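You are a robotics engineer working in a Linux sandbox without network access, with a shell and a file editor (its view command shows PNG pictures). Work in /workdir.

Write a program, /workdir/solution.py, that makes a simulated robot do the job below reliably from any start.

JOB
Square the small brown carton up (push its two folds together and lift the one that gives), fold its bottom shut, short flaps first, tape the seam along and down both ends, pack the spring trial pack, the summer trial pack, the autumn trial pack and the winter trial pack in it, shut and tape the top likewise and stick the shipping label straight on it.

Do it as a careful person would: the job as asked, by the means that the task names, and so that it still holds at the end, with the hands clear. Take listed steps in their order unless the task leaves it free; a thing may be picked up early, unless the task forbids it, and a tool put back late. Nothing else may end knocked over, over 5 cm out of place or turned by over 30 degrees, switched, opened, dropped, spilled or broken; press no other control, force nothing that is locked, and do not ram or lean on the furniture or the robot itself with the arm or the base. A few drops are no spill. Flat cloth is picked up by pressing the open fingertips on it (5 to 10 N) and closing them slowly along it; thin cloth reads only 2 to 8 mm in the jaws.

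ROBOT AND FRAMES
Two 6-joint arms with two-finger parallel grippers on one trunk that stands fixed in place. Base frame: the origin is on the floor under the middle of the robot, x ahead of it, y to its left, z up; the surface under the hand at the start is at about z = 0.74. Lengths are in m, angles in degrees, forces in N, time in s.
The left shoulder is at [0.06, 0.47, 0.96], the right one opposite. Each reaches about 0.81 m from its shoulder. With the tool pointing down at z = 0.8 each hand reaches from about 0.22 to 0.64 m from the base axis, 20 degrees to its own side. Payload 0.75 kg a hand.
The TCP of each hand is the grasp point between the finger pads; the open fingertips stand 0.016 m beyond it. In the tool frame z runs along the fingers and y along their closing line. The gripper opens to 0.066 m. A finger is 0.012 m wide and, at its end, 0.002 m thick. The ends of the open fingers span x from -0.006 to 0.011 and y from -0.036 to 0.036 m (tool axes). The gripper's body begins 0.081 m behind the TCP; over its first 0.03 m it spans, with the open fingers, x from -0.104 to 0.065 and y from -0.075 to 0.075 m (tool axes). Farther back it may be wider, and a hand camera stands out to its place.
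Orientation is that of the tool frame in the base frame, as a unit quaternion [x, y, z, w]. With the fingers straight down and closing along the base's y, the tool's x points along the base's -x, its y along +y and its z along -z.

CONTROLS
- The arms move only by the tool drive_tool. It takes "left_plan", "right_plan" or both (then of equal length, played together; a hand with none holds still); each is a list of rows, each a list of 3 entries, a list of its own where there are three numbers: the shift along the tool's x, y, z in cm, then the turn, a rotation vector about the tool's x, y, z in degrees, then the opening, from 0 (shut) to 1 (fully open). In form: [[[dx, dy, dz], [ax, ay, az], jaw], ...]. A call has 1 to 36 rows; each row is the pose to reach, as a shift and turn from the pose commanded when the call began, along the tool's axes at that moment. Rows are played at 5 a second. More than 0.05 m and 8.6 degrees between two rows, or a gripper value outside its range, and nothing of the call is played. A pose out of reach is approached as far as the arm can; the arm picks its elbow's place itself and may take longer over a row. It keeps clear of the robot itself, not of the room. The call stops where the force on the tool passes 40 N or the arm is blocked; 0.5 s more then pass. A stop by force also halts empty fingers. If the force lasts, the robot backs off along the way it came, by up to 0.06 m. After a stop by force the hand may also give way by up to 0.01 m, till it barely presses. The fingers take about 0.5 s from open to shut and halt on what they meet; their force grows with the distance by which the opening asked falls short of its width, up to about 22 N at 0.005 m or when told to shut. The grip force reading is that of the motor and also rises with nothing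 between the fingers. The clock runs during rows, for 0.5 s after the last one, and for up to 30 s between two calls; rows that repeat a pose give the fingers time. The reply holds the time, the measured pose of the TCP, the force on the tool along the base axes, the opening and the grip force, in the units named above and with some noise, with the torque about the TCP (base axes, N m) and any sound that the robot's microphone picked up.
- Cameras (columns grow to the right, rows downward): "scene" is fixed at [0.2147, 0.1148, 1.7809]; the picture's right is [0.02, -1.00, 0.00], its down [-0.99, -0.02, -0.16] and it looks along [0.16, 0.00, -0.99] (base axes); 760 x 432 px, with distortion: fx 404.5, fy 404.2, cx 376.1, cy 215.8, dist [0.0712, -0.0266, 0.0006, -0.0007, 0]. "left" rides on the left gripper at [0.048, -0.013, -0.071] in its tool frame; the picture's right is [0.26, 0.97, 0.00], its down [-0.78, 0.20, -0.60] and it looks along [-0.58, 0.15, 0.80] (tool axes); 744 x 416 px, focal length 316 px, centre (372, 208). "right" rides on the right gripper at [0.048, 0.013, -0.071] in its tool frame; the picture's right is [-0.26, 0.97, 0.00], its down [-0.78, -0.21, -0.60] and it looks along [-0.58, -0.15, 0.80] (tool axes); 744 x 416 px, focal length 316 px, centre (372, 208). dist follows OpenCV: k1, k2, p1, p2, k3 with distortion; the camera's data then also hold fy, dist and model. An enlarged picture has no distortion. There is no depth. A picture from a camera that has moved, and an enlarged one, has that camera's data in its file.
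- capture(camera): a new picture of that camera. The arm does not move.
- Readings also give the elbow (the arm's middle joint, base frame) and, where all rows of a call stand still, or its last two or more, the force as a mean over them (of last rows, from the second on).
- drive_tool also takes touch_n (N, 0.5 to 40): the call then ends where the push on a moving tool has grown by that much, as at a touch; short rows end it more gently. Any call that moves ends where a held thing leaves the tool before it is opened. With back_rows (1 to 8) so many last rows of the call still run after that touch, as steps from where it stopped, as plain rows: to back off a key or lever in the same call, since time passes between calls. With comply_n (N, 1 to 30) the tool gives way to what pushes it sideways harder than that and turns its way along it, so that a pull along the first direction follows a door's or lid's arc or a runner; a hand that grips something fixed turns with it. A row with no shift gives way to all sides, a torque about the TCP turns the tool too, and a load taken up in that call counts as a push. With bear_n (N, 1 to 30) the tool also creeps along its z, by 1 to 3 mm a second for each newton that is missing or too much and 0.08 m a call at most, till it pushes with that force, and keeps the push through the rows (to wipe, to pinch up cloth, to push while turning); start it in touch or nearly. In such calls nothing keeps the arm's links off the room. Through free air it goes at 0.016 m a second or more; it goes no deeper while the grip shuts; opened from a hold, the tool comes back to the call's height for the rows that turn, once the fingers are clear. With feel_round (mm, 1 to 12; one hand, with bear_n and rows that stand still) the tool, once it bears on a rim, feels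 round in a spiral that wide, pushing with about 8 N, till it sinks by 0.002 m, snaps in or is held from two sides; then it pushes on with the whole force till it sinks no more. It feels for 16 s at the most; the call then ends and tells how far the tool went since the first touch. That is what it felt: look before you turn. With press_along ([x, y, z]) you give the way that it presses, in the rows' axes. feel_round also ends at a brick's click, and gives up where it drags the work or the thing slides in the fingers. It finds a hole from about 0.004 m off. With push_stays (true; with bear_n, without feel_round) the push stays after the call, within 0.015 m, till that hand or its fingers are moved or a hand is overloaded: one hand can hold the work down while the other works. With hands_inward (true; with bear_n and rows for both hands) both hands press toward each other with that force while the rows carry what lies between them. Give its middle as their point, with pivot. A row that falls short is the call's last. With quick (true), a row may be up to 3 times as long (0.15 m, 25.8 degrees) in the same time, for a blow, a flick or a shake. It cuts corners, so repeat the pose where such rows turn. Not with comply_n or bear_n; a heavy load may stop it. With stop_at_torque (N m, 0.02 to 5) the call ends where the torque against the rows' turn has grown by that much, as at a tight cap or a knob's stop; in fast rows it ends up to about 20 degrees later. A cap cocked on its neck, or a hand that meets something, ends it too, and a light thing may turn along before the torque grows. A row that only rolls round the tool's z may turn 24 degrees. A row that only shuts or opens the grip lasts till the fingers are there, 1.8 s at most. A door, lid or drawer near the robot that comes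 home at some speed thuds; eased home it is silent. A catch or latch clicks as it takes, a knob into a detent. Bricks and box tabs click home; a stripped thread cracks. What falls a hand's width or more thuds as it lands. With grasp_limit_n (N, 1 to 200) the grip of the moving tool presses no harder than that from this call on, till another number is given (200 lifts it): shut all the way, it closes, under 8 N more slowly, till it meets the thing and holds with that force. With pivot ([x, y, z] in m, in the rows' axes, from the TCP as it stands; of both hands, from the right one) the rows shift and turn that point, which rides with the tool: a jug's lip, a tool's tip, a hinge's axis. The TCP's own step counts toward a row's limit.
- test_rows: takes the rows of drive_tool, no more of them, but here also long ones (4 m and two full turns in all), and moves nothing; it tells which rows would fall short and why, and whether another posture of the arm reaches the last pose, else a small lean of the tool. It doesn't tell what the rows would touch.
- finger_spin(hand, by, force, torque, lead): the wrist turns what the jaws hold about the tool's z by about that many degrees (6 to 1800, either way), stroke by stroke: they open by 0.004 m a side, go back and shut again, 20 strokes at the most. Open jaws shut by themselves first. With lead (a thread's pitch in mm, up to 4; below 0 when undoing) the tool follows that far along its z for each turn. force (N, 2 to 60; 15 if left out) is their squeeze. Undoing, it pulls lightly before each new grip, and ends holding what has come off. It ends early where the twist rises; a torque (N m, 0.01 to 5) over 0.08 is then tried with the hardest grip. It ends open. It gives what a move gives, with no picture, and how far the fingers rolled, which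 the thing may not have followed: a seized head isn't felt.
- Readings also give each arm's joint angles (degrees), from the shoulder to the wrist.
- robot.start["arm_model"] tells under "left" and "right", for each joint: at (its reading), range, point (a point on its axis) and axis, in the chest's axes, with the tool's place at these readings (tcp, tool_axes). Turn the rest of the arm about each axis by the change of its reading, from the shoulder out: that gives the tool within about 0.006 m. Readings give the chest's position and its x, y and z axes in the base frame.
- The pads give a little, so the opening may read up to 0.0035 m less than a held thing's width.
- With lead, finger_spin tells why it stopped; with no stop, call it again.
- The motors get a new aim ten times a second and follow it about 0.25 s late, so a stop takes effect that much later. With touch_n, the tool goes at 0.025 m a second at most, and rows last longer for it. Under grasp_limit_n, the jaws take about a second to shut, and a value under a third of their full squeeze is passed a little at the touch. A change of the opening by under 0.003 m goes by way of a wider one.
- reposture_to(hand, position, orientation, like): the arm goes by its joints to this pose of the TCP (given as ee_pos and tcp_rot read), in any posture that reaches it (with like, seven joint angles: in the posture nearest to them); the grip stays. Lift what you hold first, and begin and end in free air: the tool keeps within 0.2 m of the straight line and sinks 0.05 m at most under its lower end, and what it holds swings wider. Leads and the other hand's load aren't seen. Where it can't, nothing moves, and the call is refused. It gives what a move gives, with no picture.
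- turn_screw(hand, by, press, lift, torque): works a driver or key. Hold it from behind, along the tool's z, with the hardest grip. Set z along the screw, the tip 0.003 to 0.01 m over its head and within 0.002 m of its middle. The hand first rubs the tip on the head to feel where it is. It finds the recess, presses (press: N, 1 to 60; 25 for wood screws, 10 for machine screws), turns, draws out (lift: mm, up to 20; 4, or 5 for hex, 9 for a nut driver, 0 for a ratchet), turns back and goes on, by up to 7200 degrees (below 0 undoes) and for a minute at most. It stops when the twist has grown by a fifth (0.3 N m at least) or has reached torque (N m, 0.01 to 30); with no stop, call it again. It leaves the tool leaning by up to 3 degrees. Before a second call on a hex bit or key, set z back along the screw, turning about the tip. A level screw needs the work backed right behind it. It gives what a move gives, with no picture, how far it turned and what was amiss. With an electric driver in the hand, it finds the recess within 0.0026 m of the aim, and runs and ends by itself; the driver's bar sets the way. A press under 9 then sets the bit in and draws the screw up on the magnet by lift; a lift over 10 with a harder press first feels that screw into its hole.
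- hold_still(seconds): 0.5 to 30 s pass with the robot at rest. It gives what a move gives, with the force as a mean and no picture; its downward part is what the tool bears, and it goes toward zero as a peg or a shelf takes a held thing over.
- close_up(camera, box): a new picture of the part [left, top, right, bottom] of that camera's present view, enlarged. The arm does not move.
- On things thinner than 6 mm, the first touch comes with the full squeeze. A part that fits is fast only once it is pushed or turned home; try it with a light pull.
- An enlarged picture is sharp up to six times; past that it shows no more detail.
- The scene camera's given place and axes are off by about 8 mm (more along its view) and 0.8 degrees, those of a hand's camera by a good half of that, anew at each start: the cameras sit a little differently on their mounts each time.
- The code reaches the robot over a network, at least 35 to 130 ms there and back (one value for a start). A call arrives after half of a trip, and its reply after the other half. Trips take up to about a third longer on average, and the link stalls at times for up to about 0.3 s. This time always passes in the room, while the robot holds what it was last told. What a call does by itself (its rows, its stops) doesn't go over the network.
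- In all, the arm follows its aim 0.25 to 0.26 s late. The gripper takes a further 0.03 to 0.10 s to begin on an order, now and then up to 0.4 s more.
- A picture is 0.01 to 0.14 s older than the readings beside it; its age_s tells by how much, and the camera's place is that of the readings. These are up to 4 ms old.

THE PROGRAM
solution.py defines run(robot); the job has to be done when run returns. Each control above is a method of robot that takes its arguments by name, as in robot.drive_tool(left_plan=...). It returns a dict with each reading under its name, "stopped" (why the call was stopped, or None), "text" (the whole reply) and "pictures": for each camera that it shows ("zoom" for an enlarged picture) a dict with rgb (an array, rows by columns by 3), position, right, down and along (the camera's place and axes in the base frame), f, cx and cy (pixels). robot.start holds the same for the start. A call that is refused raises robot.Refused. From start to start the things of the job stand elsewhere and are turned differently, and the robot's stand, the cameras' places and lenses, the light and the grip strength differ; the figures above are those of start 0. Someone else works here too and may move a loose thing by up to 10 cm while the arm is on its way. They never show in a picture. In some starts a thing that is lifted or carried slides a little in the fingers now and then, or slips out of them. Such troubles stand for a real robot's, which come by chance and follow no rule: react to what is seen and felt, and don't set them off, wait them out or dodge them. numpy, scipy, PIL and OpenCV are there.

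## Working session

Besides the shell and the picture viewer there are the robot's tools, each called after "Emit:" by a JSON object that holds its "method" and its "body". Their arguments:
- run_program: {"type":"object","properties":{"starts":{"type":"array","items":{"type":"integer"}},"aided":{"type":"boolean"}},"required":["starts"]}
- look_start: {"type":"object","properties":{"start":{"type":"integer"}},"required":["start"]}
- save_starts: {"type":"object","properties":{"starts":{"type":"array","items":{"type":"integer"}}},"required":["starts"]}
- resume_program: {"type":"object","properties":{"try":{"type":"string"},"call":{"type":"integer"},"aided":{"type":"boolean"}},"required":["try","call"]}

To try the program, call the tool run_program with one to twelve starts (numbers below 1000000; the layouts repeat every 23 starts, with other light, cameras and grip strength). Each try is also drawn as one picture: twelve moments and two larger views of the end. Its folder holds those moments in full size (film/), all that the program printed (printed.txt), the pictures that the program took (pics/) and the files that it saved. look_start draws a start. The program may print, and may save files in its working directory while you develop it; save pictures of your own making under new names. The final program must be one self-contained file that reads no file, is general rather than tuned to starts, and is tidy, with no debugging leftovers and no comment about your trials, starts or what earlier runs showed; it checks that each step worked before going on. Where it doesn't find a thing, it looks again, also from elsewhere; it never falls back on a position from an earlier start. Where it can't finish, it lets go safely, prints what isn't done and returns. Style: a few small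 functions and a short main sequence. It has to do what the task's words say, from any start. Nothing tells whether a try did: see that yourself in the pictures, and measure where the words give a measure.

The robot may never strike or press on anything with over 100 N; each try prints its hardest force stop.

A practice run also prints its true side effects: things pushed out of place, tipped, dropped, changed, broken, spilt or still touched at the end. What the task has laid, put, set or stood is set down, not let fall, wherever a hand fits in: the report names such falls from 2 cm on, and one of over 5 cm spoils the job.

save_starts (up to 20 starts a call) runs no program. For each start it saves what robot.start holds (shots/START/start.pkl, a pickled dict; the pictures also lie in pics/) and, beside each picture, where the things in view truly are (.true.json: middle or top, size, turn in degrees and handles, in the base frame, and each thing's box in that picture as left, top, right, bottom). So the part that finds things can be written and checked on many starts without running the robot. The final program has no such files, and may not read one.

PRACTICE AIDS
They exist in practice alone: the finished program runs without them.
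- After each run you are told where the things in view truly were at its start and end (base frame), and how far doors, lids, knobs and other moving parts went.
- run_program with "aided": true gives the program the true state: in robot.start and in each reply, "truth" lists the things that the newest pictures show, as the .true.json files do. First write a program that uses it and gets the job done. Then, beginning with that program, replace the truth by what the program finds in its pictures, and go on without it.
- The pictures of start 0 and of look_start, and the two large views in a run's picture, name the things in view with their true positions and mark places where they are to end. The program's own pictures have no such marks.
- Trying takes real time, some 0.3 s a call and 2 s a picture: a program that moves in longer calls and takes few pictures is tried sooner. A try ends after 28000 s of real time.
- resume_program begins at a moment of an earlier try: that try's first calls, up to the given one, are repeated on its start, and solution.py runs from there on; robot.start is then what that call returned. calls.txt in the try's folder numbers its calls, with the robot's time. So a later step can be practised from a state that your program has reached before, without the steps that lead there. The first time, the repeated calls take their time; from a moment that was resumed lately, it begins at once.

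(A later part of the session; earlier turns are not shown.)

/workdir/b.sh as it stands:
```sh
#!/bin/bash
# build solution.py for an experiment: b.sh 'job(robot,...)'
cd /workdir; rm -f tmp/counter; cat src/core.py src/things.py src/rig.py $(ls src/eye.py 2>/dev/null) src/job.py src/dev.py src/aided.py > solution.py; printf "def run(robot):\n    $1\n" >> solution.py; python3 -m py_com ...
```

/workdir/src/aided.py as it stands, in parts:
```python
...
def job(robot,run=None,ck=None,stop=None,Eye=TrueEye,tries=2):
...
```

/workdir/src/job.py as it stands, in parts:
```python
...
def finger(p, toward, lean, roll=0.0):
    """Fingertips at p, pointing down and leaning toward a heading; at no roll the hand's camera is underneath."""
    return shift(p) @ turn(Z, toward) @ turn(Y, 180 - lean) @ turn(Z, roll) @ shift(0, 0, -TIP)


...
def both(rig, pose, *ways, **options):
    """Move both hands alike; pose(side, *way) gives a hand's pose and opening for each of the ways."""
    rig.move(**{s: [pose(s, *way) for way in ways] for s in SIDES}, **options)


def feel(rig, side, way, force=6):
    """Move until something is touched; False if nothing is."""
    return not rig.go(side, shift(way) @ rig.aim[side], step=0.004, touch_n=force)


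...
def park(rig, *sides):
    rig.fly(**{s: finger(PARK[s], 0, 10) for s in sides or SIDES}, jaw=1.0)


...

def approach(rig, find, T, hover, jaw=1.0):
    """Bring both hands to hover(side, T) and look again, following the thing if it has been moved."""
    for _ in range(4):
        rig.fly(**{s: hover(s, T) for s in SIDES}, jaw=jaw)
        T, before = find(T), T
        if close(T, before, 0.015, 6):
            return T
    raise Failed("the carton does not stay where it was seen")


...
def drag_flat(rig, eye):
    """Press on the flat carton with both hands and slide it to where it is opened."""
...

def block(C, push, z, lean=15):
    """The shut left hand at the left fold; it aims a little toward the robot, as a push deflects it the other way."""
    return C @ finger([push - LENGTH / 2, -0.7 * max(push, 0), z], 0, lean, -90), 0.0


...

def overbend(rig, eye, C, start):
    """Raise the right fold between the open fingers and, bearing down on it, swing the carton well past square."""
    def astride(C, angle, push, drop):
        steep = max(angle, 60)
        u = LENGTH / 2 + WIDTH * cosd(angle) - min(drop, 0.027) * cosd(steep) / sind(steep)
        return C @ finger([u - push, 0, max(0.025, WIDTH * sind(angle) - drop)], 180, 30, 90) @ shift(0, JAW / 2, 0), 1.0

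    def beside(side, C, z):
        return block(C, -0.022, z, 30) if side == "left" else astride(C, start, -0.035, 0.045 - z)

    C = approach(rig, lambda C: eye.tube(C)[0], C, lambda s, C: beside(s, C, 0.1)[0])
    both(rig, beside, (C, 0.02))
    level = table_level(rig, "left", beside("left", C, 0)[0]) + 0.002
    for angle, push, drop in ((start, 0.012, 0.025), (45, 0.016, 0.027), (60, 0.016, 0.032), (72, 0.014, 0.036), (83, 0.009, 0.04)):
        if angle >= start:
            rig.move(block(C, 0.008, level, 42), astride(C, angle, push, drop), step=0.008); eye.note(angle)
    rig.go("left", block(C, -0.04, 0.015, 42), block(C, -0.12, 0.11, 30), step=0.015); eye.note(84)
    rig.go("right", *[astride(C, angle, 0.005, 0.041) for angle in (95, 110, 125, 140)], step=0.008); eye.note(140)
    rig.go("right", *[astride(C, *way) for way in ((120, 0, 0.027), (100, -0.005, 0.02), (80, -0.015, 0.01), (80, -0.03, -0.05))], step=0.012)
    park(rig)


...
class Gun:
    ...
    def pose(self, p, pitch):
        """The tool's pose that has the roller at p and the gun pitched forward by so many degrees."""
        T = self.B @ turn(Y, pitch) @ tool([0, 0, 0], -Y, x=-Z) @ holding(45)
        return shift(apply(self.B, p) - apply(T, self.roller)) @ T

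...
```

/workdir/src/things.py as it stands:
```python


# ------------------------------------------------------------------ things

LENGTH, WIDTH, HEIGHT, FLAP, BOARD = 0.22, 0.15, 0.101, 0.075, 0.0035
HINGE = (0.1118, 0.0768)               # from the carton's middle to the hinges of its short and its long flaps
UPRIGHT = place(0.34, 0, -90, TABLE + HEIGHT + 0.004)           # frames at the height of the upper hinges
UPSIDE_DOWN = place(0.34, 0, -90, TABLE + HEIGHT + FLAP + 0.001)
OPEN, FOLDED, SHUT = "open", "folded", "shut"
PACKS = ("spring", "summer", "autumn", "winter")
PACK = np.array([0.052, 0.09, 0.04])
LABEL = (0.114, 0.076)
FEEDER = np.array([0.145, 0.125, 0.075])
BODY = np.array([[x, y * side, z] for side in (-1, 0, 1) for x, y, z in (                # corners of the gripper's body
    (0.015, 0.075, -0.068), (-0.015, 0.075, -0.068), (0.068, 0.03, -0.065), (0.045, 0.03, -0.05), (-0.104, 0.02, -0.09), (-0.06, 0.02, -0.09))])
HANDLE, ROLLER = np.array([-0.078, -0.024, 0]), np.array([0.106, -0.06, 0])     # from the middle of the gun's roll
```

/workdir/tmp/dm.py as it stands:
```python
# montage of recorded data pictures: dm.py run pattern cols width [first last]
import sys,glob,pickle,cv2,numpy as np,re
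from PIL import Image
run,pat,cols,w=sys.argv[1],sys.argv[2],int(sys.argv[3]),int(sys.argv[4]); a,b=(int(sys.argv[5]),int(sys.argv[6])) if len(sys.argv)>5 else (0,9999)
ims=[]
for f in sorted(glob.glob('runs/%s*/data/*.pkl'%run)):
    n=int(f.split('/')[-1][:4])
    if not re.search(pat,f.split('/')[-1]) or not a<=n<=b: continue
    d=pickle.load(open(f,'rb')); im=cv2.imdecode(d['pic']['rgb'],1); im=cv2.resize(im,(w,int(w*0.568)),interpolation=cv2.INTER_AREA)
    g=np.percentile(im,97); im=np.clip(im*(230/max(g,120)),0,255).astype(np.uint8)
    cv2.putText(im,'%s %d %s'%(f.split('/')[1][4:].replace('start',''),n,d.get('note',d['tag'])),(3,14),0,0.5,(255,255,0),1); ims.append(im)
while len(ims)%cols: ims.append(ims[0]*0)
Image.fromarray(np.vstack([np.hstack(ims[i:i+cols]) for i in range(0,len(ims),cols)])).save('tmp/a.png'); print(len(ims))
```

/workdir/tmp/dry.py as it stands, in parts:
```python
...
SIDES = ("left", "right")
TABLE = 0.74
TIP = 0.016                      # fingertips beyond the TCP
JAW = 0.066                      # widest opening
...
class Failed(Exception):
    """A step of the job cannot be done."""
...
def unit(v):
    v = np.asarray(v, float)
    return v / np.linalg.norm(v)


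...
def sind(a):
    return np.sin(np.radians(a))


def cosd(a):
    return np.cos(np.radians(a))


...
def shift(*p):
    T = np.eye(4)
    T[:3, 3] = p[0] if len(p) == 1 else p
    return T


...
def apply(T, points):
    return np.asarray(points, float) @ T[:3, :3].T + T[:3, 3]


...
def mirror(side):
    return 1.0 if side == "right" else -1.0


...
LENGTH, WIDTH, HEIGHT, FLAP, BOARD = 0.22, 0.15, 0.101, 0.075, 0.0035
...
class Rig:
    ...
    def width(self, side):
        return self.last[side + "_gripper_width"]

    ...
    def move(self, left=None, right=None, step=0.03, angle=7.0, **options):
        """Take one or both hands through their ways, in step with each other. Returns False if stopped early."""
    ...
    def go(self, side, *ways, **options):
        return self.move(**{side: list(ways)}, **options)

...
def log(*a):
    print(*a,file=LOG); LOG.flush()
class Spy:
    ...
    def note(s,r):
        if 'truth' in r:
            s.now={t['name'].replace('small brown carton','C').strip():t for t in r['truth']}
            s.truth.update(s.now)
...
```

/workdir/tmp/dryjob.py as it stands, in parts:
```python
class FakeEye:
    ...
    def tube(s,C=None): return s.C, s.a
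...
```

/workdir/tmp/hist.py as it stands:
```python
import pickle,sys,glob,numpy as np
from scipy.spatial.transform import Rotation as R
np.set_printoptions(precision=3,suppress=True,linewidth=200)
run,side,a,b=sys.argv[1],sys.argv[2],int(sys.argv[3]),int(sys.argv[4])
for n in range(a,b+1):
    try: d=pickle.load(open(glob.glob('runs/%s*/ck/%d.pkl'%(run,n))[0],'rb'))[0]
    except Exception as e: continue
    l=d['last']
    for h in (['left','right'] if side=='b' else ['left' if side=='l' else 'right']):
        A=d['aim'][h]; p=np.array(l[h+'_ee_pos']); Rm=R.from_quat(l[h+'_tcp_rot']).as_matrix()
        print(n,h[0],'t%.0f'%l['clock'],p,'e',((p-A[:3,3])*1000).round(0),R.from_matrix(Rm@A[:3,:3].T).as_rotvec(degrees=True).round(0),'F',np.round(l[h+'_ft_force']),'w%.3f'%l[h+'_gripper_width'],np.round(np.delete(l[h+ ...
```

```bash
cd /workdir; for s in 11 10 20; do echo == $s; grep -E "lean|want|rest|#[0-9]+ drive" runs/076_start$s/log.txt | cut -c1-190; done; python3 tmp/hist.py 076_start18 l 1 12
```

```text
== 11
lean 8 table {'left': np.float64(0.0008), 'right': np.float64(0.0005)} [ 1.3 -0.7 -0.3] [-2.3 -0.6  4.4]
  want 0 4 34 aim -2 -3 h [np.float64(-0.1), np.float64(3.3)] [np.float64(-0.4), np.float64(3.1)] [np.float64(-0.4), np.float64(20.9)] F [29, -20] [28, -18] WALL 2.0 tilt 3
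  want 3.5 4 34 aim -3 -4 h [np.float64(2.3), np.float64(3.7)] [np.float64(1.9), np.float64(3.4)] [np.float64(1.9), np.float64(19.7)] F [27, -20] [22, -19] WALL 8.1 tilt 0
  want 3.5 8.5 34 aim -2 -3 h [np.float64(4.4), np.float64(8.9)] [np.float64(4.0), np.float64(8.8)] [np.float64(2.5), np.float64(23.7)] F [24, -20] [21, -18] WALL 7.7 tilt 0
  want 0 8.5 34 aim -4 -3 h [np.float64(-0.1), np.float64(7.7)] [np.float64(-0.3), np.float64(7.4)] [np.float64(-0.3), np.float64(23.0)] F [23, -18] [24, -16] WALL 2.0 tilt 2
  want 3.5 8.5 18 aim -3 -3 h [np.float64(2.2), np.float64(8.2)] [np.float64(2.3), np.float64(8.1)] [np.float64(2.3), np.float64(25.9)] F [16, -11] [14, -10] WALL 2.0 tilt 3
  want 5.5 8.5 34 aim -3 -4 h [np.float64(4.6), np.float64(7.9)] [np.float64(4.7), np.float64(7.7)] [np.float64(2.5), np.float64(23.1)] F [20, -19] [18, -15] WALL 7.8 tilt 0
lean 24 table {'left': np.float64(0.0007), 'right': np.float64(0.0037)} [-0.3  0.2  0.5] [-0.7  1.4  1.7]
  want 0 4 34 aim -3 -5 h [np.float64(-0.1), np.float64(4.6)] [np.float64(-0.0), np.float64(5.7)] [np.float64(-0.3), np.float64(23.9)] F [13, -3] [4, 1] WALL 2.0 tilt 2
  want 3.5 4 34 aim -3 -4 h [np.float64(-0.1), np.float64(4.0)] [np.float64(-0.5), np.float64(5.3)] [np.float64(1.3), np.float64(24.2)] F [14, -6] [5, 0] WALL 2.0 tilt 2
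  want 3.5 8.5 34 aim -2 -4 h [np.float64(2.4), np.float64(8.3)] [np.float64(1.9), np.float64(8.9)] [np.float64(3.0), np.float64(28.8)] F [13, -5] [4, 0] WALL 2.0 tilt 0
  want 0 8.5 34 aim -2 -18 h [np.float64(-0.6), np.float64(5.1)] [np.float64(-0.9), np.float64(4.4)] [np.float64(-0.4), np.float64(13.5)] F [23, -7] [5, -1] WALL 2.0 tilt 2
  want 3.5 8.5 18 aim -2 -4 h [np.float64(4.2), np.float64(4.4)] [np.float64(1.0), np.float64(4.4)] [np.float64(1.7), np.float64(27.0)] F [10, -3] [7, 0] WALL 2.0 tilt 2
  #150 drive_tool:  | left hand out of reach, approached as far as the arm can: row 3 (row 3: joint 2 at its end (1 is at the shoulder); short by 0.006 m and 0.0 degrees)
== 10
lean 8 table {'left': np.float64(0.0008), 'right': np.float64(0.0029)} [-1.1  1.7  1.5] [-0.4  0.2  1.7]
  #53 drive_tool: stopped in row 2 (left hand): the force on the tool passed its limit at 40 N (the readings | 
== 20
lean 8 table {'left': np.float64(0.0003), 'right': np.float64(0.002)} [-1.9  1.7  1.5] [-1.5  0.2  3.2]
  want 0 4 34 aim -3 -0 h [np.float64(0.1), np.float64(4.4)] [np.float64(-0.0), np.float64(3.8)] [np.float64(0.0), np.float64(19.3)] F [20, -21] [21, -18] WALL 2.0 tilt 2
  want 3.5 4 34 aim -4 -0 h [np.float64(2.5), np.float64(4.1)] [np.float64(2.2), np.float64(3.7)] [np.float64(2.4), np.float64(19.7)] F [20, -22] [19, -17] WALL 8.2 tilt 0
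  want 3.5 8.5 34 aim -4 -0 h [np.float64(2.6), np.float64(8.8)] [np.float64(2.5), np.float64(8.3)] [np.float64(2.5), np.float64(23.4)] F [18, -21] [18, -16] WALL 7.8 tilt 0
  want 0 8.5 34 aim -3 -1 h [np.float64(-0.0), np.float64(7.7)] [np.float64(-0.2), np.float64(7.3)] [np.float64(-0.2), np.float64(22.8)] F [20, -19] [20, -16] WALL 2.0 tilt 2
  want 3.5 8.5 18 aim -3 -1 h [np.float64(2.9), np.float64(7.7)] [np.float64(2.7), np.float64(7.4)] [np.float64(2.6), np.float64(25.5)] F [10, -12] [11, -9] WALL 2.0 tilt 3
  want 5.5 8.5 34 aim -4 -1 h [np.float64(5.2), np.float64(7.5)] [np.float64(4.6), np.float64(7.5)] [np.float64(2.6), np.float64(20.8)] F [17, -18] [16, -14] WALL 7.1 tilt 0
lean 24 table {'left': np.float64(0.0002), 'right': np.float64(0.0029)} [-2.   0.3  1.5] [-2.1 -0.2  4.7]
  want 0 4 34 aim -3 -2 h [np.float64(0.0), np.float64(2.4)] [np.float64(-0.3), np.float64(1.5)] [np.float64(-0.3), np.float64(17.8)] F [17, -21] [19, -17] WALL 2.0 tilt 2
  want 3.5 4 34 aim -4 -2 h [np.float64(2.3), np.float64(2.7)] [np.float64(2.4), np.float64(2.6)] [np.float64(2.5), np.float64(18.4)] F [19, -20] [19, -16] WALL 2.0 tilt 2
  want 3.5 8.5 34 aim -3 -3 h [np.float64(2.2), np.float64(6.4)] [np.float64(2.3), np.float64(4.8)] [np.float64(2.3), np.float64(20.9)] F [15, -19] [16, -16] WALL 2.0 tilt 2
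  want 0 8.5 34 aim -2 -2 h [np.float64(-0.1), np.float64(7.4)] [np.float64(-0.1), np.float64(6.9)] [np.float64(-0.1), np.float64(21.5)] F [15, -22] [15, -16] WALL 7.4 tilt 0
  want 3.5 8.5 18 aim -3 -3 h [np.float64(2.3), np.float64(8.4)] [np.float64(2.3), np.float64(7.6)] [np.float64(2.3), np.float64(23.6)] F [11, -11] [11, -8] WALL 3.4 tilt 2
  want 5.5 8.5 34 aim -3 -2 h [np.float64(5.8), np.float64(7.9)] [np.float64(5.2), np.float64(7.3)] [np.float64(5.4), np.float64(20.4)] F [14, -20] [15, -15] WALL 2.0 tilt 2
lean -3 table {'left': np.float64(0.0208), 'right': np.float64(0.0005)} [ 0.2 -0.6 -0.2] [-3.2 -0.3  3.9]
  want 0 4 34 aim -4 -3 h [np.float64(-0.2), np.float64(4.0)] [np.float64(-0.5), np.float64(4.9)] [np.float64(-0.8), np.float64(20.1)] F [-1, -3] [-1, 0] WALL 2.0 tilt 0
  want 3.5 4 34 aim -3 -1 h [np.float64(2.9), np.float64(6.3)] [np.float64(2.6), np.float64(6.0)] [np.float64(2.6), np.float64(18.1)] F [0, -12] [0, -6] WALL 2.0 tilt 2
  want 3.5 8.5 34 aim -22 -4 h [np.float64(6.6), np.float64(8.1)] [np.float64(6.6), np.float64(7.1)] [np.float64(6.8), np.float64(12.5)] F [-3, -27] [-2, -15] WALL 2.0 tilt 1
  #171 drive_tool: stopped in row 1 (left hand): the force on the tool passed its limit at 45 N (the readings | 
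1 l t4 [0.268 0.43  1.036] e [ 1. -0.  0.] [-0.  0. -0.] F [ 2. -1.  1.] w0.066 [ 12 -35 126  -2  79  12] 
2 l t4 [0.268 0.43  1.036] e [ 1. -0.  0.] [-0.  0. -0.] F [ 2. -1.  1.] w0.066 [ 12 -35 126  -2  79  12] 
3 l t4 [0.268 0.43  1.036] e [ 1. -0.  0.] [-0.  0. -0.] F [ 2. -1.  1.] w0.066 [ 12 -35 126  -2  79  12] 
4 l t8 [0.319 0.14  0.901] e [1. 3. 0.] [1. 0. 0.] F [-2.  3.  1.] w0.066 [52 18 97  0 66 -7] 
5 l t9 [0.321 0.136 0.857] e [ 3. -1.  6.] [ 0. -0. -0.] F [ 0. -1.  1.] w0.066 [ 52  22 100   0  58  -7] 
6 l t9 [0.321 0.136 0.857] e [ 3. -1.  6.] [ 0. -0. -0.] F [ 0. -1.  1.] w0.066 [ 52  22 100   0  58  -7] 
7 l t10 [0.319 0.137 0.82 ] e [ 4. -1.  6.] [-0. -1. -0.] F [ 0. -0.  1.] w0.066 [ 52  26 102   0  52  -7] 
8 l t10 [0.318 0.137 0.816] e [ 4. -1.  5.] [-0. -0. -0.] F [0. 1. 2.] w0.066 [ 52  26 102   0  51  -7] 
9 l t13 [0.318 0.136 0.799] e [ 4. -2. -0.] [-1. -1. -1.] F [0. 1. 4.] w0.066 [ 52  28 103   0  49  -8] stopped in row 8 (left hand): the force 
10 l t13 [0.32  0.135 0.8  ] e [ 1. -1.  1.] [-0. -0. -1.] F [-2.  3.  1.] w0.066 [ 52  28 103   0  48  -9] 
11 l t15 [0.319 0.138 0.839] e [  1.   2. -10.] [ 1.  0. -0.] F [-0. -1. -3.] w0.066 [ 52  24 101   0  56  -9] 
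12 l t19 [0.321 0.138 1.02 ] e [  2.   1. -10.] [ 1.  0. -0.] F [ 0. -1. -2.] w0.066 [52 13 81  0 86 -9] 
```

```bash
cd /workdir && python3 - <<'EOF'
s=open('src/job.py').read()
a=s.index('def block(C, push'); b=s.index('def overbend')
new='''def block(C, push, z, lean=30, jaw=0.0):
    """The outer left finger at the left fold; it aims a little toward the robot, as a push deflects it the other way."""
    return C @ finger([push - LENGTH / 2, -0.7 * max(push, 0), z], 0, lean, -90) @ shift(0, -jaw * JAW / 2, 0), jaw


def fingertip(rig, side):
    """Where the outer fingertip of a hand at a fold is read to be."""
    return apply(rig.pose(side), [0, -mirror(side) * rig.width(side) / 2, TIP])


def table_level(rig, side):
    """Touch the table; returns the height above it that is then read for the fingertip."""
    for _ in range(3):
        if feel(rig, side, -0.035 * Z) and fingertip(rig, side)[2] < TABLE + 0.008:
            return fingertip(rig, side)[2] - TABLE
    raise Failed("the table is not under the fingers")


def hover(rig, side, pose, z):
    """Bring the fingertip to pose(z) within a millimetre of height; returns the height to aim at for that."""
    aim = z - 0.003
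    rig.go(side, pose(z + 0.01), pose(aim), step=0.008)
    for _ in range(5):
        error = TABLE + z - fingertip(rig, side)[2]
        if abs(error) < 0.0008:
            break
        aim += np.clip(error, -0.004, 0.004)
        rig.go(side, pose(aim))
    return aim


def push_folds(rig, eye):
    """Push the two folds together and lift the right one, which gives; the carton then stays a little open."""
    def lift(C, angle, push, z, lean=8):
        fold = np.array([LENGTH / 2 + WIDTH * cosd(angle), 0, WIDTH * sind(angle)])
        return C @ finger(fold - push * unit(fold + LENGTH / 2 * X) + [0, -0.3 * max(push, 0), z], 180, lean, 90), 0.0

    def beside(side, C, z):
        return block(C, -0.022, z, jaw=1.0) if side == "left" else lift(C, 0, -0.022, z)

    def span():
        return np.linalg.norm(fingertip(rig, "left") - fingertip(rig, "right"))

    C = approach(rig, eye.flat, drag_flat(rig, eye), lambda s, C: beside(s, C, 0.1)[0], 0.0)
    both(rig, beside, (C, 0.018))
    level = {s: table_level(rig, s) for s in SIDES}
    right = hover(rig, "right", lambda z: lift(C, 0, -0.015, z), level["right"] + 0.004)
    for height, more in ((0.004, 0), (0.003, 0.004), (0.005, 0.004)):       # the fold gives only if pushed at its middle
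        left = hover(rig, "left", lambda z: block(C, -0.012, z, jaw=1.0), level["left"] + height)
        rig.move([block(C, push, left, jaw=1.0) for push in (0.007, 0.022)], [lift(C, 0, push, right) for push in (0.009, 0.034 + more)], step=0.008)
        flat = span(); log("h", fingertip(rig, "left")[2] - TABLE - level["left"]); eye.note(0)
        rig.move([block(C, 0.022, left, jaw=jaw) for jaw in (1.0, 0.8, 0.5)],
                 [lift(C, angle, 0.034 + more, right - 0.0003 * angle) for angle in (10, 20, 28)], step=0.008); log("span", flat - span()); eye.note(28)
        if flat - span() > 0.003:
            break
        rig.move([block(C, push, left, jaw=1.0) for push in (0.012, 0.008, -0.012)],
                 [lift(C, angle, push, right) for angle, push in ((14, 0.022), (0, 0.012), (0, -0.015))], step=0.01)
    else:
        raise Failed("the fold has not given")
    for angle, push, lean, press, drop in ((36, 0.019, 30, 0.029, 0.012), (46, 0.015, 33, 0.025, 0.012), (60, 0.012, 38, 0.02, 0.012),
                                           (74, 0.01, 42, 0.015, 0.012), (50, 0.002, 42, 0, 0.012)):
        rig.move(block(C, push, left, lean), lift(C, angle, press, right - drop, 8 - angle / 12), step=0.008, angle=4); eye.note(angle)
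    rig.go("right", lift(C, 25, -0.012, -0.008), lift(C, 25, -0.035, 0), step=0.012)
    rig.move(block(C, -0.05, 0.11, 25), lift(C, 25, -0.035, 0.08), step=0.02)
    park(rig)


'''
s=s[:a]+new+s[b:]
s=s.replace('''    C = approach(rig, lambda C: eye.tube(C)[0], C, lambda s, C: beside(s, C, 0.1)[0])
    both(rig, beside, (C, 0.02))
    level = table_level(rig, "left", beside("left", C, 0)[0]) + 0.002
''','''    C = approach(rig, lambda C: eye.tube(C)[0], C, lambda s, C: beside(s, C, 0.1)[0])
    both(rig, beside, (C, 0.018))
    level = table_level(rig, "left")
''')
s=s.replace('def approach(rig, find, T, hover, jaw=1.0):\n    """Bring both hands to hover(side, T)','def approach(rig, find, T, above, jaw=1.0):\n    """Bring both hands to above(side, T)').replace('{s: hover(s, T) for s in SIDES}','{s: above(s, T) for s in SIDES}')
open('src/job.py','w').write(s)
EOF
./b.sh 'job(robot,stop=8)'
```

```text
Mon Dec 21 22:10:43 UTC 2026
```

Emit:
{"method": "run_program", "body": {"starts": [11,10,20,14], "aided": true}}

```text
start 11: the program ran to its end; ended at 169 s after 113 calls; force stops 0; side effects: none; picture: runs/077_start11/film.png
truly, at the start (base frame, m): small brown carton middle [0.387, -0.12, 0.742], turned -88.0 degrees; spring trial pack middle [0.31, 0.357, 0.76], turned -109.0 degrees; small brown carton inside top [0.343, -0.122, 0.818], turned -88.0 degrees; summer trial pack middle [0.29, 0.193, 0.76], turned 73.0 degrees; autumn trial pack middle [0.442, 0.344, 0.76], turned 149.0 degrees; winter trial pack middle [0.438, 0.142, 0.76], turned 128.0 degrees; shipping label middle [0.575, 0.172, 0.815], turned -97.0 degrees; small brown carton left wall middle [0.386, -0.085, 0.748], turned to 2.0 degrees (shut 90.0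, open 0.0); small brown carton left bottom flap middle [0.301, -0.088, 0.748], turned to 0.0 degrees (shut 90.0, open 0.0); small brown carton front bottom flap middle [0.298, -0.123, 0.742], turned to 0.0 degrees (shut 90.0, open 0.0); small brown carton left top flap middle [0.471, -0.083, 0.748], turned to 0.0 degrees (shut 90.0, open 0.0); small brown carton front top flap middle [0.476, -0.118, 0.742], turned to 0.0 degrees (shut 90.0, open 0.0); small brown carton back wall middle [0.392, -0.27, 0.751], turned to 178.0 degrees (shut 90.0, open 0.0); small brown carton back bottom flap middle [0.303, -0.273, 0.751], turned to 0.0 degrees (shut 90.0, open 0.0); small brown carton back top flap middle [0.48, -0.267, 0.751], turned to 0.0 degrees (shut 90.0, open 0.0); label feeder middle [0.601, 0.168, 0.777], turned -97.0 degrees
truly, at the end (base frame, m): small brown carton middle [0.398, 0.122, 0.742], turned -87.0 degrees; spring trial pack middle [0.31, 0.357, 0.76], turned -109.0 degrees; small brown carton inside top [0.353, 0.12, 0.818], turned -87.0 degrees; summer trial pack middle [0.352, 0.259, 0.76], turned 95.0 degrees; autumn trial pack middle [0.442, 0.344, 0.76], turned 149.0 degrees; winter trial pack middle [0.553, 0.396, 0.76], turned 31.0 degrees; shipping label middle [0.575, 0.172, 0.817], turned -97.0 degrees; red tape gun middle [0.418, -0.505, 0.769], turned 16.0 degrees; small brown carton left bottom flap middle [0.311, 0.159, 0.774], turned to 0.0 degrees (shut 90.0, open 0.0); small brown carton left wall middle [0.396, 0.164, 0.774], turned to 22.5 degrees (shut 90.0, open 0.0); small brown carton left top flap middle [0.48, 0.168, 0.774], turned to 0.0 degrees (shut 90.0, open 0.0); small brown carton front bottom flap middle [0.309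, 0.118, 0.742], turned to 0.1 degrees (shut 90.0, open 0.0)
truly, parts that move: small brown carton left wall turns from 90 (shut) to 0 (open) degrees: 2 at the start, 2 to 72 on the way, 22.5 at the end; small brown carton left bottom flap turns from 90 (shut) to 0 (open) degrees: 0 at the start, 0 to 0 on the way, 0 at the end; small brown carton front bottom flap turns from 90 (shut) to 0 (open) degrees: 0 at the start, 0 to 0.1 on the way, 0.1 at the end; small brown carton left top flap turns from 90 (shut) to 0 (open) degrees: 0 at the start, 0 to 0 on the way, 0 at the end; small brown carton front top flap turns from 90 (shut) to 0 (open) degrees: 0 at the start, 0 to 0.6 on the way, 0.5 at the end; small brown carton back wall turns from 90 (shut) to 0 (open) degrees: 178 at the start, 108.1 to 178 on the way, 157.5 at the end; small brown carton back bottom flap turns from 90 (shut) to 0 (open) degrees: 0 at the start, 0 to 0 on the way, 0 at the end; small brown carton back top flap turns from 90 (shut) to 0 (open) degrees: 0 at the start, 0 to 0 on the way, 0 at the end
square up: the carton has sprung back
square up: the table is not under the fingers

start 10: the program ran to its end; ended at 136 s after 88 calls; force stops 0; side effects: none; picture: runs/077_start10/film.png
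truly, at the start (base frame, m): spring trial pack middle [0.246, 0.255, 0.76], turned -58.0 degrees; small brown carton inside top [0.272, -0.116, 0.818], turned -56.0 degrees; summer trial pack middle [0.389, 0.41, 0.76], turned -66.0 degrees; autumn trial pack middle [0.405, 0.235, 0.76], turned -62.0 degrees; winter trial pack middle [0.312, 0.11, 0.76], turned -147.0 degrees; shipping label middle [0.526, 0.193, 0.815], turned -108.0 degrees; small brown carton left wall middle [0.289, -0.062, 0.748], turned to 2.0 degrees (shut 90.0, open 0.0); small brown carton left top flap middle [0.36, -0.015, 0.748], turned to 0.0 degrees (shut 90.0, open 0.0); small brown carton front top flap middle [0.383, -0.042, 0.742], turned to 0.0 degrees (shut 90.0, open 0.0); small brown carton left bottom flap middle [0.218, -0.109, 0.748], turned to 0.0 degrees (shut 90.0, open 0.0); small brown carton front bottom flap middle [0.235, -0.14, 0.742], turned to 0.0 degrees (shut 90.0, open 0.0); small brown carton back wall middle [0.392, -0.216, 0.751], turned to 178.0 degrees (shut 90.0, open 0.0); small brown carton back top flap middle [0.466, -0.167, 0.751], turned to 0.0 degrees (shut 90.0, open 0.0); label feeder middle [0.551, 0.185, 0.777], turned -108.0 degrees; small brown carton back bottom flap middle [0.318, -0.265, 0.751], turned to 0.0 degrees (shut 90.0, open 0.0); small brown carton right wall middle [0.411, -0.245, 0.744], turned to 2.0 degrees (shut 90.0, open 0.0)
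truly, at the end (base frame, m): small brown carton middle [0.425, -0.057, 0.742], turned -87.0 degrees; spring trial pack middle [0.246, 0.255, 0.76], turned -58.0 degrees; small brown carton inside top [0.38, -0.059, 0.818], turned -87.0 degrees; autumn trial pack middle [0.405, 0.235, 0.76], turned -62.0 degrees; winter trial pack middle [0.531, 0.42, 0.76], turned -91.0 degrees; shipping label middle [0.526, 0.193, 0.815], turned -108.0 degrees; red tape gun middle [0.43, -0.423, 0.769], turned 23.0 degrees; small brown carton right bottom flap middle [0.351, -0.246, 0.748], turned to -0.0 degrees (shut 90.0, open 0.0); small brown carton back bottom flap middle [0.345, -0.211, 0.757], turned to 0.0 degrees (shut 90.0, open 0.0); small brown carton right wall middle [0.435, -0.242, 0.748], turned to 4.4 degrees (shut 90.0, open 0.0); small brown carton back wall middle [0.433, -0.206, 0.757], turned to 175.6 degrees (shut 90.0, open 0.0); small brown carton right top flap middle [0.52, -0.237, 0.747], turned to -0.0 degrees (shut 90.0, open 0.0); small brown carton back top flap middle [0.522, -0.201, 0.757], turned to 0.0 degrees (shut 90.0, open 0.0)
truly, parts that move: small brown carton left wall turns from 90 (shut) to 0 (open) degrees: 2 at the start, 2 to 23.7 on the way, 4.4 at the end; small brown carton left top flap turns from 90 (shut) to 0 (open) degrees: 0 at the start, 0 to 0 on the way, -0 at the end; small brown carton front top flap turns from 90 (shut) to 0 (open) degrees: 0 at the start, 0 to 0.1 on the way, 0.1 at the end; small brown carton left bottom flap turns from 90 (shut) to 0 (open) degrees: 0 at the start, 0 to 0 on the way, -0 at the end; small brown carton front bottom flap turns from 90 (shut) to 0 (open) degrees: 0 at the start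, 0 to 0.1 on the way, 0.1 at the end; small brown carton back wall turns from 90 (shut) to 0 (open) degrees: 178 at the start, 156.3 to 178 on the way, 175.6 at the end; small brown carton back top flap turns from 90 (shut) to 0 (open) degrees: 0 at the start, 0 to 0 on the way, 0 at the end; small brown carton back bottom flap turns from 90 (shut) to 0 (open) degrees: 0 at the start, 0 to 0 on the way, 0 at the end
square up: stopped in row 3 (right hand): the arm was blocked (hand on something outside); the commanded pose is now the measured one
square up: stopped in row 1 (right hand): the arm was blocked (hand on something outside); the commanded pose is now the measured one

start 20: the program ran to its end; ended at 132 s after 95 calls; force stops 1, the hardest at 40 N; side effects: none; picture: runs/077_start20/film.png
truly, at the start (base frame, m): small brown carton middle [0.4, -0.045, 0.742], turned -90.0 degrees; spring trial pack middle [0.305, 0.27, 0.76], turned -88.0 degrees; small brown carton inside top [0.355, -0.045, 0.818], turned -90.0 degrees; summer trial pack middle [0.377, 0.191, 0.76], turned -106.0 degrees; autumn trial pack middle [0.43, 0.27, 0.76], turned -91.0 degrees; winter trial pack middle [0.441, 0.348, 0.76], turned 96.0 degrees; shipping label middle [0.555, 0.23, 0.815], turned -90.0 degrees; small brown carton left bottom flap middle [0.315, -0.01, 0.748], turned to 0.0 degrees (shut 90.0, open 0.0); small brown carton left wall middle [0.4, -0.01, 0.748], turned to 2.0 degrees (shut 90.0, open 0.0); small brown carton front bottom flap middle [0.311, -0.045, 0.742], turned to 0.0 degrees (shut 90.0, open 0.0); small brown carton left top flap middle [0.485, -0.01, 0.748], turned to 0.0 degrees (shut 90.0, open 0.0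); small brown carton front top flap middle [0.489, -0.045, 0.742], turned to 0.0 degrees (shut 90.0, open 0.0); small brown carton back bottom flap middle [0.311, -0.195, 0.751], turned to 0.0 degrees (shut 90.0, open 0.0); small brown carton back wall middle [0.4, -0.195, 0.751], turned to 178.0 degrees (shut 90.0, open 0.0); small brown carton back top flap middle [0.489, -0.195, 0.751], turned to 0.0 degrees (shut 90.0, open 0.0); label feeder middle [0.581, 0.23, 0.777], turned -90.0 degrees
truly, at the end (base frame, m): small brown carton middle [0.423, 0.14, 0.742], turned -96.0 degrees; spring trial pack middle [0.304, 0.288, 0.76], turned -84.0 degrees; small brown carton inside top [0.379, 0.145, 0.819], turned -96.0 degrees; summer trial pack middle [0.309, 0.419, 0.76], turned -89.0 degrees; autumn trial pack middle [0.433, 0.286, 0.76], turned -94.0 degrees; winter trial pack middle [0.441, 0.348, 0.76], turned 96.0 degrees; shipping label middle [0.59, 0.293, 0.815], turned -107.0 degrees; red tape gun middle [0.414, -0.476, 0.769], turned 10.0 degrees; small brown carton left bottom flap middle [0.343, 0.189, 0.772], turned to 1.0 degrees (shut 90.0, open 0.0); small brown carton left wall middle [0.427, 0.18, 0.772], turned to 21.0 degrees (shut 90.0, open 0.0); small brown carton front bottom flap middle [0.335, 0.149, 0.742], turned to 0.2 degrees (shut 90.0, open 0.0); small brown carton left top flap middle [0.512, 0.171, 0.772], turned to 1.4 degrees (shut 90.0, open 0.0)
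truly, parts that move: small brown carton left bottom flap turns from 90 (shut) to 0 (open) degrees: 0 at the start, 0 to 1.9 on the way, 1 at the end; small brown carton left wall turns from 90 (shut) to 0 (open) degrees: 2 at the start, 2 to 67.6 on the way, 21 at the end; small brown carton front bottom flap turns from 90 (shut) to 0 (open) degrees: 0 at the start, 0 to 0.3 on the way, 0.2 at the end; small brown carton left top flap turns from 90 (shut) to 0 (open) degrees: 0 at the start, 0 to 2.5 on the way, 1.4 at the end; small brown carton front top flap turns from 90 (shut) to 0 (open) degrees: 0 at the start, -0.3 to 0.1 on the way, -0.3 at the end; small brown carton back bottom flap turns from 90 (shut) to 0 (open) degrees: 0 at the start, 0 to 0.2 on the way, 0.2 at the end; small brown carton back wall turns from 90 (shut) to 0 (open) degrees: 178 at the start, 112.5 to 178 on the way, 159 at the end; small brown carton back top flap turns from 90 (shut) to 0 (open) degrees: 0 at the start, 0 to 0 on the way, 0 at the end
square up: the carton has sprung back
square up: the table is not under the fingers

start 14: the program ran to its end; ended at 195 s after 124 calls; force stops 0; side effects: none; picture: runs/077_start14/film.png
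truly, at the start (base frame, m): small brown carton middle [0.462, -0.097, 0.742], turned -69.0 degrees; spring trial pack middle [0.413, 0.293, 0.76], turned -151.0 degrees; small brown carton inside top [0.42, -0.113, 0.818], turned -69.0 degrees; summer trial pack middle [0.403, 0.133, 0.76], turned -70.0 degrees; autumn trial pack middle [0.547, 0.334, 0.76], turned -167.0 degrees; winter trial pack middle [0.548, 0.189, 0.76], turned -131.0 degrees; shipping label middle [0.674, 0.184, 0.815], turned -108.0 degrees; small brown carton left bottom flap middle [0.37, -0.095, 0.748], turned to 0.0 degrees (shut 90.0, open 0.0); small brown carton left wall middle [0.449, -0.064, 0.748], turned to 2.0 degrees (shut 90.0, open 0.0); small brown carton front bottom flap middle [0.379, -0.129, 0.742], turned to 0.0 degrees (shut 90.0, open 0.0); small brown carton left top flap middle [0.528, -0.033, 0.748], turned to 0.0 degrees (shut 90.0, open 0.0); small brown carton front top flap middle [0.545, -0.065, 0.742], turned to 0.0 degrees (shut 90.0, open 0.0); small brown carton back bottom flap middle [0.433, -0.269, 0.751], turned to 0.0 degrees (shut 90.0, open 0.0); small brown carton back wall middle [0.516, -0.237, 0.751], turned to 178.0 degrees (shut 90.0, open 0.0); small brown carton back top flap middle [0.598, -0.205, 0.751], turned to 0.0 degrees (shut 90.0, open 0.0); label feeder middle [0.699, 0.175, 0.777], turned -108.0 degrees
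truly, at the end (base frame, m): small brown carton middle [0.445, 0.129, 0.742], turned -87.0 degrees; spring trial pack middle [0.411, 0.295, 0.76], turned -149.0 degrees; small brown carton inside top [0.4, 0.126, 0.818], turned -87.0 degrees; summer trial pack middle [0.424, 0.42, 0.76], turned -89.0 degrees; autumn trial pack middle [0.547, 0.334, 0.76], turned -167.0 degrees; winter trial pack middle [0.554, 0.44, 0.76], turned -90.0 degrees; shipping label middle [0.674, 0.184, 0.815], turned -108.0 degrees; small brown carton left bottom flap middle [0.357, 0.165, 0.775], turned to 0.0 degrees (shut 90.0, open 0.0); red tape gun middle [0.512, -0.476, 0.769], turned -7.0 degrees; small brown carton left wall middle [0.442, 0.17, 0.775], turned to 23.0 degrees (shut 90.0, open 0.0); small brown carton front bottom flap middle [0.356, 0.123, 0.742], turned to 0.3 degrees (shut 90.0, open 0.0); small brown carton left top flap middle [0.527, 0.175, 0.775], turned to 0.0 degrees (shut 90.0, open 0.0)
truly, parts that move: small brown carton left bottom flap turns from 90 (shut) to 0 (open) degrees: 0 at the start, 0 to 0 on the way, 0 at the end; small brown carton left wall turns from 90 (shut) to 0 (open) degrees: 2 at the start, 2 to 70.8 on the way, 23 at the end; small brown carton front bottom flap turns from 90 (shut) to 0 (open) degrees: 0 at the start, 0 to 0.3 on the way, 0.3 at the end; small brown carton left top flap turns from 90 (shut) to 0 (open) degrees: 0 at the start, 0 to 0 on the way, 0 at the end; small brown carton front top flap turns from 90 (shut) to 0 (open) degrees: 0 at the start, 0 to 0.3 on the way, 0.3 at the end; small brown carton back bottom flap turns from 90 (shut) to 0 (open) degrees: 0 at the start, 0 to 0 on the way, 0 at the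 end; small brown carton back wall turns from 90 (shut) to 0 (open) degrees: 178 at the start, 109.3 to 178 on the way, 157 at the end; small brown carton back top flap turns from 90 (shut) to 0 (open) degrees: 0 at the start, 0 to 0 on the way, 0 at the end
square up: the carton has sprung back
square up: the table is not under the fingers
```

```bash
cd /workdir; for s in 11 10 20 14; do echo == $s; sed -n '/== 4/,$p' runs/077_start$s/log.txt | grep -v LIMIT | cut -c1-130 | head -24; done; python3 tmp/dm.py 077_start11 note 5 380
```

```text
== 11
== 4 squaring the carton up
  tube [ 0.387 -0.12 ] -88 2
  tube [ 0.387 -0.12 ] -88 2
  tube [ 0.387 -0.12 ] -88 2
  tube [ 0.397 -0.063] -88 2
  tube [ 0.397 -0.063] -88 2
h 0.0020632932771780244
    0 2 [ 0.402 -0.063] -89 [-10  26  13] [ -6 -22  14]
span 0.00627043447850123
    28 19 [ 0.411 -0.065] -91 [ 5 11 10] [ -1 -23   3]
    36 24 [ 0.412 -0.062] -91 [ 4 11  9] [  0 -19  -1]
    46 35 [ 0.415 -0.061] -91 [ 2 12 11] [ -4 -19   8]
    60 52 [ 0.416 -0.06 ] -90 [ 2 11  6] [ -4 -18  16]
    74 72 [ 0.416 -0.06 ] -90 [ 1 11  5] [ -3 -12  20]
    50 44 [ 0.413 -0.059] -90 [5 1 5] [ 5 -2  3]
  tube [ 0.406 -0.066] -88 22
  tube [ 0.406 -0.066] -88 22
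    22.2 26 [ 0.412 -0.07 ] -88 [-3  9  9] [-4 -9  5]
    45 46 [ 0.415 -0.07 ] -88 [-2 10 10] [ -1 -11   6]
    60 56 [ 0.418 -0.069] -87 [-3 10 10] [ -2 -15   8]
    72 60 [ 0.421 -0.068] -86 [-3 11 11] [ -2 -19  10]
    83 64 [ 0.425 -0.066] -85 [-4 13 11] [ -3 -23  14]
    84 40 [0.401 0.011] -88 [ 3 -3 -2] [ 0 -1  1]
    140 34 [0.396 0.126] -87 [ 4 -2 -3] [-3 -4  2]
== 10
== 4 squaring the carton up
  tube [ 0.309 -0.091] -56 2
  tube [ 0.309 -0.091] -56 2
  tube [ 0.309 -0.091] -56 2
  tube [ 0.382 -0.058] -83 2
  tube [ 0.382 -0.058] -83 2
  tube [ 0.392 -0.056] -85 2
  tube [ 0.392 -0.056] -85 2
h 0.0024347206434311985
    0 2 [ 0.398 -0.055] -86 [-10  24  16] [ -2 -20   2]
span 0.006673732808503086
    28 21 [ 0.403 -0.059] -87 [ 0 17 14] [ -1 -24   3]
    36 24 [ 0.405 -0.056] -86 [ 3 11 12] [  1 -21  -2]
    46 24 [ 0.406 -0.052] -85 [-1 14 14] [  1 -22  -1]
  #64 drive_tool: stopped in row 3 (right hand): the arm was blocked (hand on something outside); the comman | 
PRINT square up: stopped in row 3 (right hand): the arm was blocked (hand on something outside); the commanded pose is now the mea
  tube [ 0.409 -0.05 ] -85 2
  tube [ 0.409 -0.05 ] -85 2
  tube [ 0.409 -0.05 ] -85 2
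h 0.0027536771704990137
    0 2 [ 0.416 -0.049] -86 [-10  24  15] [ -4 -19   6]
span 0.006227933913766748
    28 19 [ 0.421 -0.053] -87 [ 1 14 13] [ -2 -23   3]
  #84 drive_tool: stopped in row 1 (right hand): the arm was blocked (hand on something outside); the comman | 
== 20
== 4 squaring the carton up
  tube [ 0.4   -0.045] -90 2
  tube [ 0.4   -0.045] -90 2
  tube [ 0.4   -0.045] -90 2
h 0.0024499158560753465
    0 2 [ 0.405 -0.042] -90 [-7 21 12] [ -5 -21   5]
span 0.007175629422875751
    28 20 [ 0.412 -0.042] -92 [ 4 12 11] [ -3 -20   3]
    36 21 [ 0.413 -0.038] -92 [ 4 10 11] [ -1 -19  -2]
    46 21 [ 0.415 -0.036] -91 [-1 13 13] [ -1 -20   0]
    60 49 [ 0.419 -0.035] -91 [ 3  6 13] [ 0 -9  1]
    74 68 [ 0.42  -0.037] -92 [-5 19 24] [ -3 -13  10]
    50 44 [ 0.416 -0.036] -93 [2 1 6] [ 4 -1 -1]
  tube [ 0.409 -0.034] -90 14
  tube [ 0.409 -0.034] -90 14
    13.5 21 [ 0.411 -0.035] -90 [0 3 0] [-3 -7  3]
    45 42 [ 0.416 -0.029] -90 [0 8 2] [ -3 -10   5]
    60 56 [ 0.418 -0.029] -89 [-2  9  4] [ -3 -14   6]
    72 61 [ 0.421 -0.028] -88 [-2 10  4] [ -5 -18   9]
    83 63 [ 0.426 -0.027] -85 [-3 11  4] [ -7 -26  14]
    84 38 [0.411 0.064] -91 [ 2 -1 -2] [-2 -2  0]
    140 39 [0.427 0.142] -94 [ 2 -1 -2] [ -8 -17  13]
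  tube [0.422 0.143] -95 22
PRINT square up: the carton has sprung back
== 14
== 4 squaring the carton up
  tube [ 0.462 -0.097] -69 2
  tube [ 0.462 -0.097] -69 2
  tube [ 0.462 -0.097] -69 2
  tube [ 0.447 -0.059] -83 2
  tube [ 0.447 -0.059] -83 2
  tube [ 0.449 -0.055] -86 2
  tube [ 0.449 -0.055] -86 2
h 0.004166821555258604
    0 2 [ 0.456 -0.055] -87 [-8 17  9] [ -4 -17   9]
span 0.004595143045128092
    28 18 [ 0.462 -0.054] -89 [ 6 10  8] [ -1 -17   0]
    36 25 [ 0.466 -0.049] -90 [8 6 8] [ -1 -14   1]
    46 34 [ 0.466 -0.049] -90 [ 5 10 10] [ -2 -15   3]
    60 49 [ 0.467 -0.048] -89 [ 0 13 14] [ -3 -17   9]
    74 71 [ 0.469 -0.049] -89 [-2 14  9] [ -2 -11  12]
    50 44 [ 0.465 -0.048] -89 [2 4 3] [ 6 -2  3]
  tube [ 0.455 -0.055] -87 19
  tube [ 0.455 -0.055] -87 19
    19.30000000000001 23 [ 0.457 -0.059] -87 [0 2 4] [-4 -4  3]
    45 43 [ 0.46 -0.06] -86 [-6 10 14] [ 0 -7  0]
    60 54 [ 0.463 -0.061] -86 [-6 12 16] [ -2 -10   2]
    72 60 [ 0.466 -0.061] -85 [-6 13 16] [ -2 -14   2]
    83 69 [ 0.47  -0.061] -84 [-8 15 18] [ -2 -14   4]
15
```

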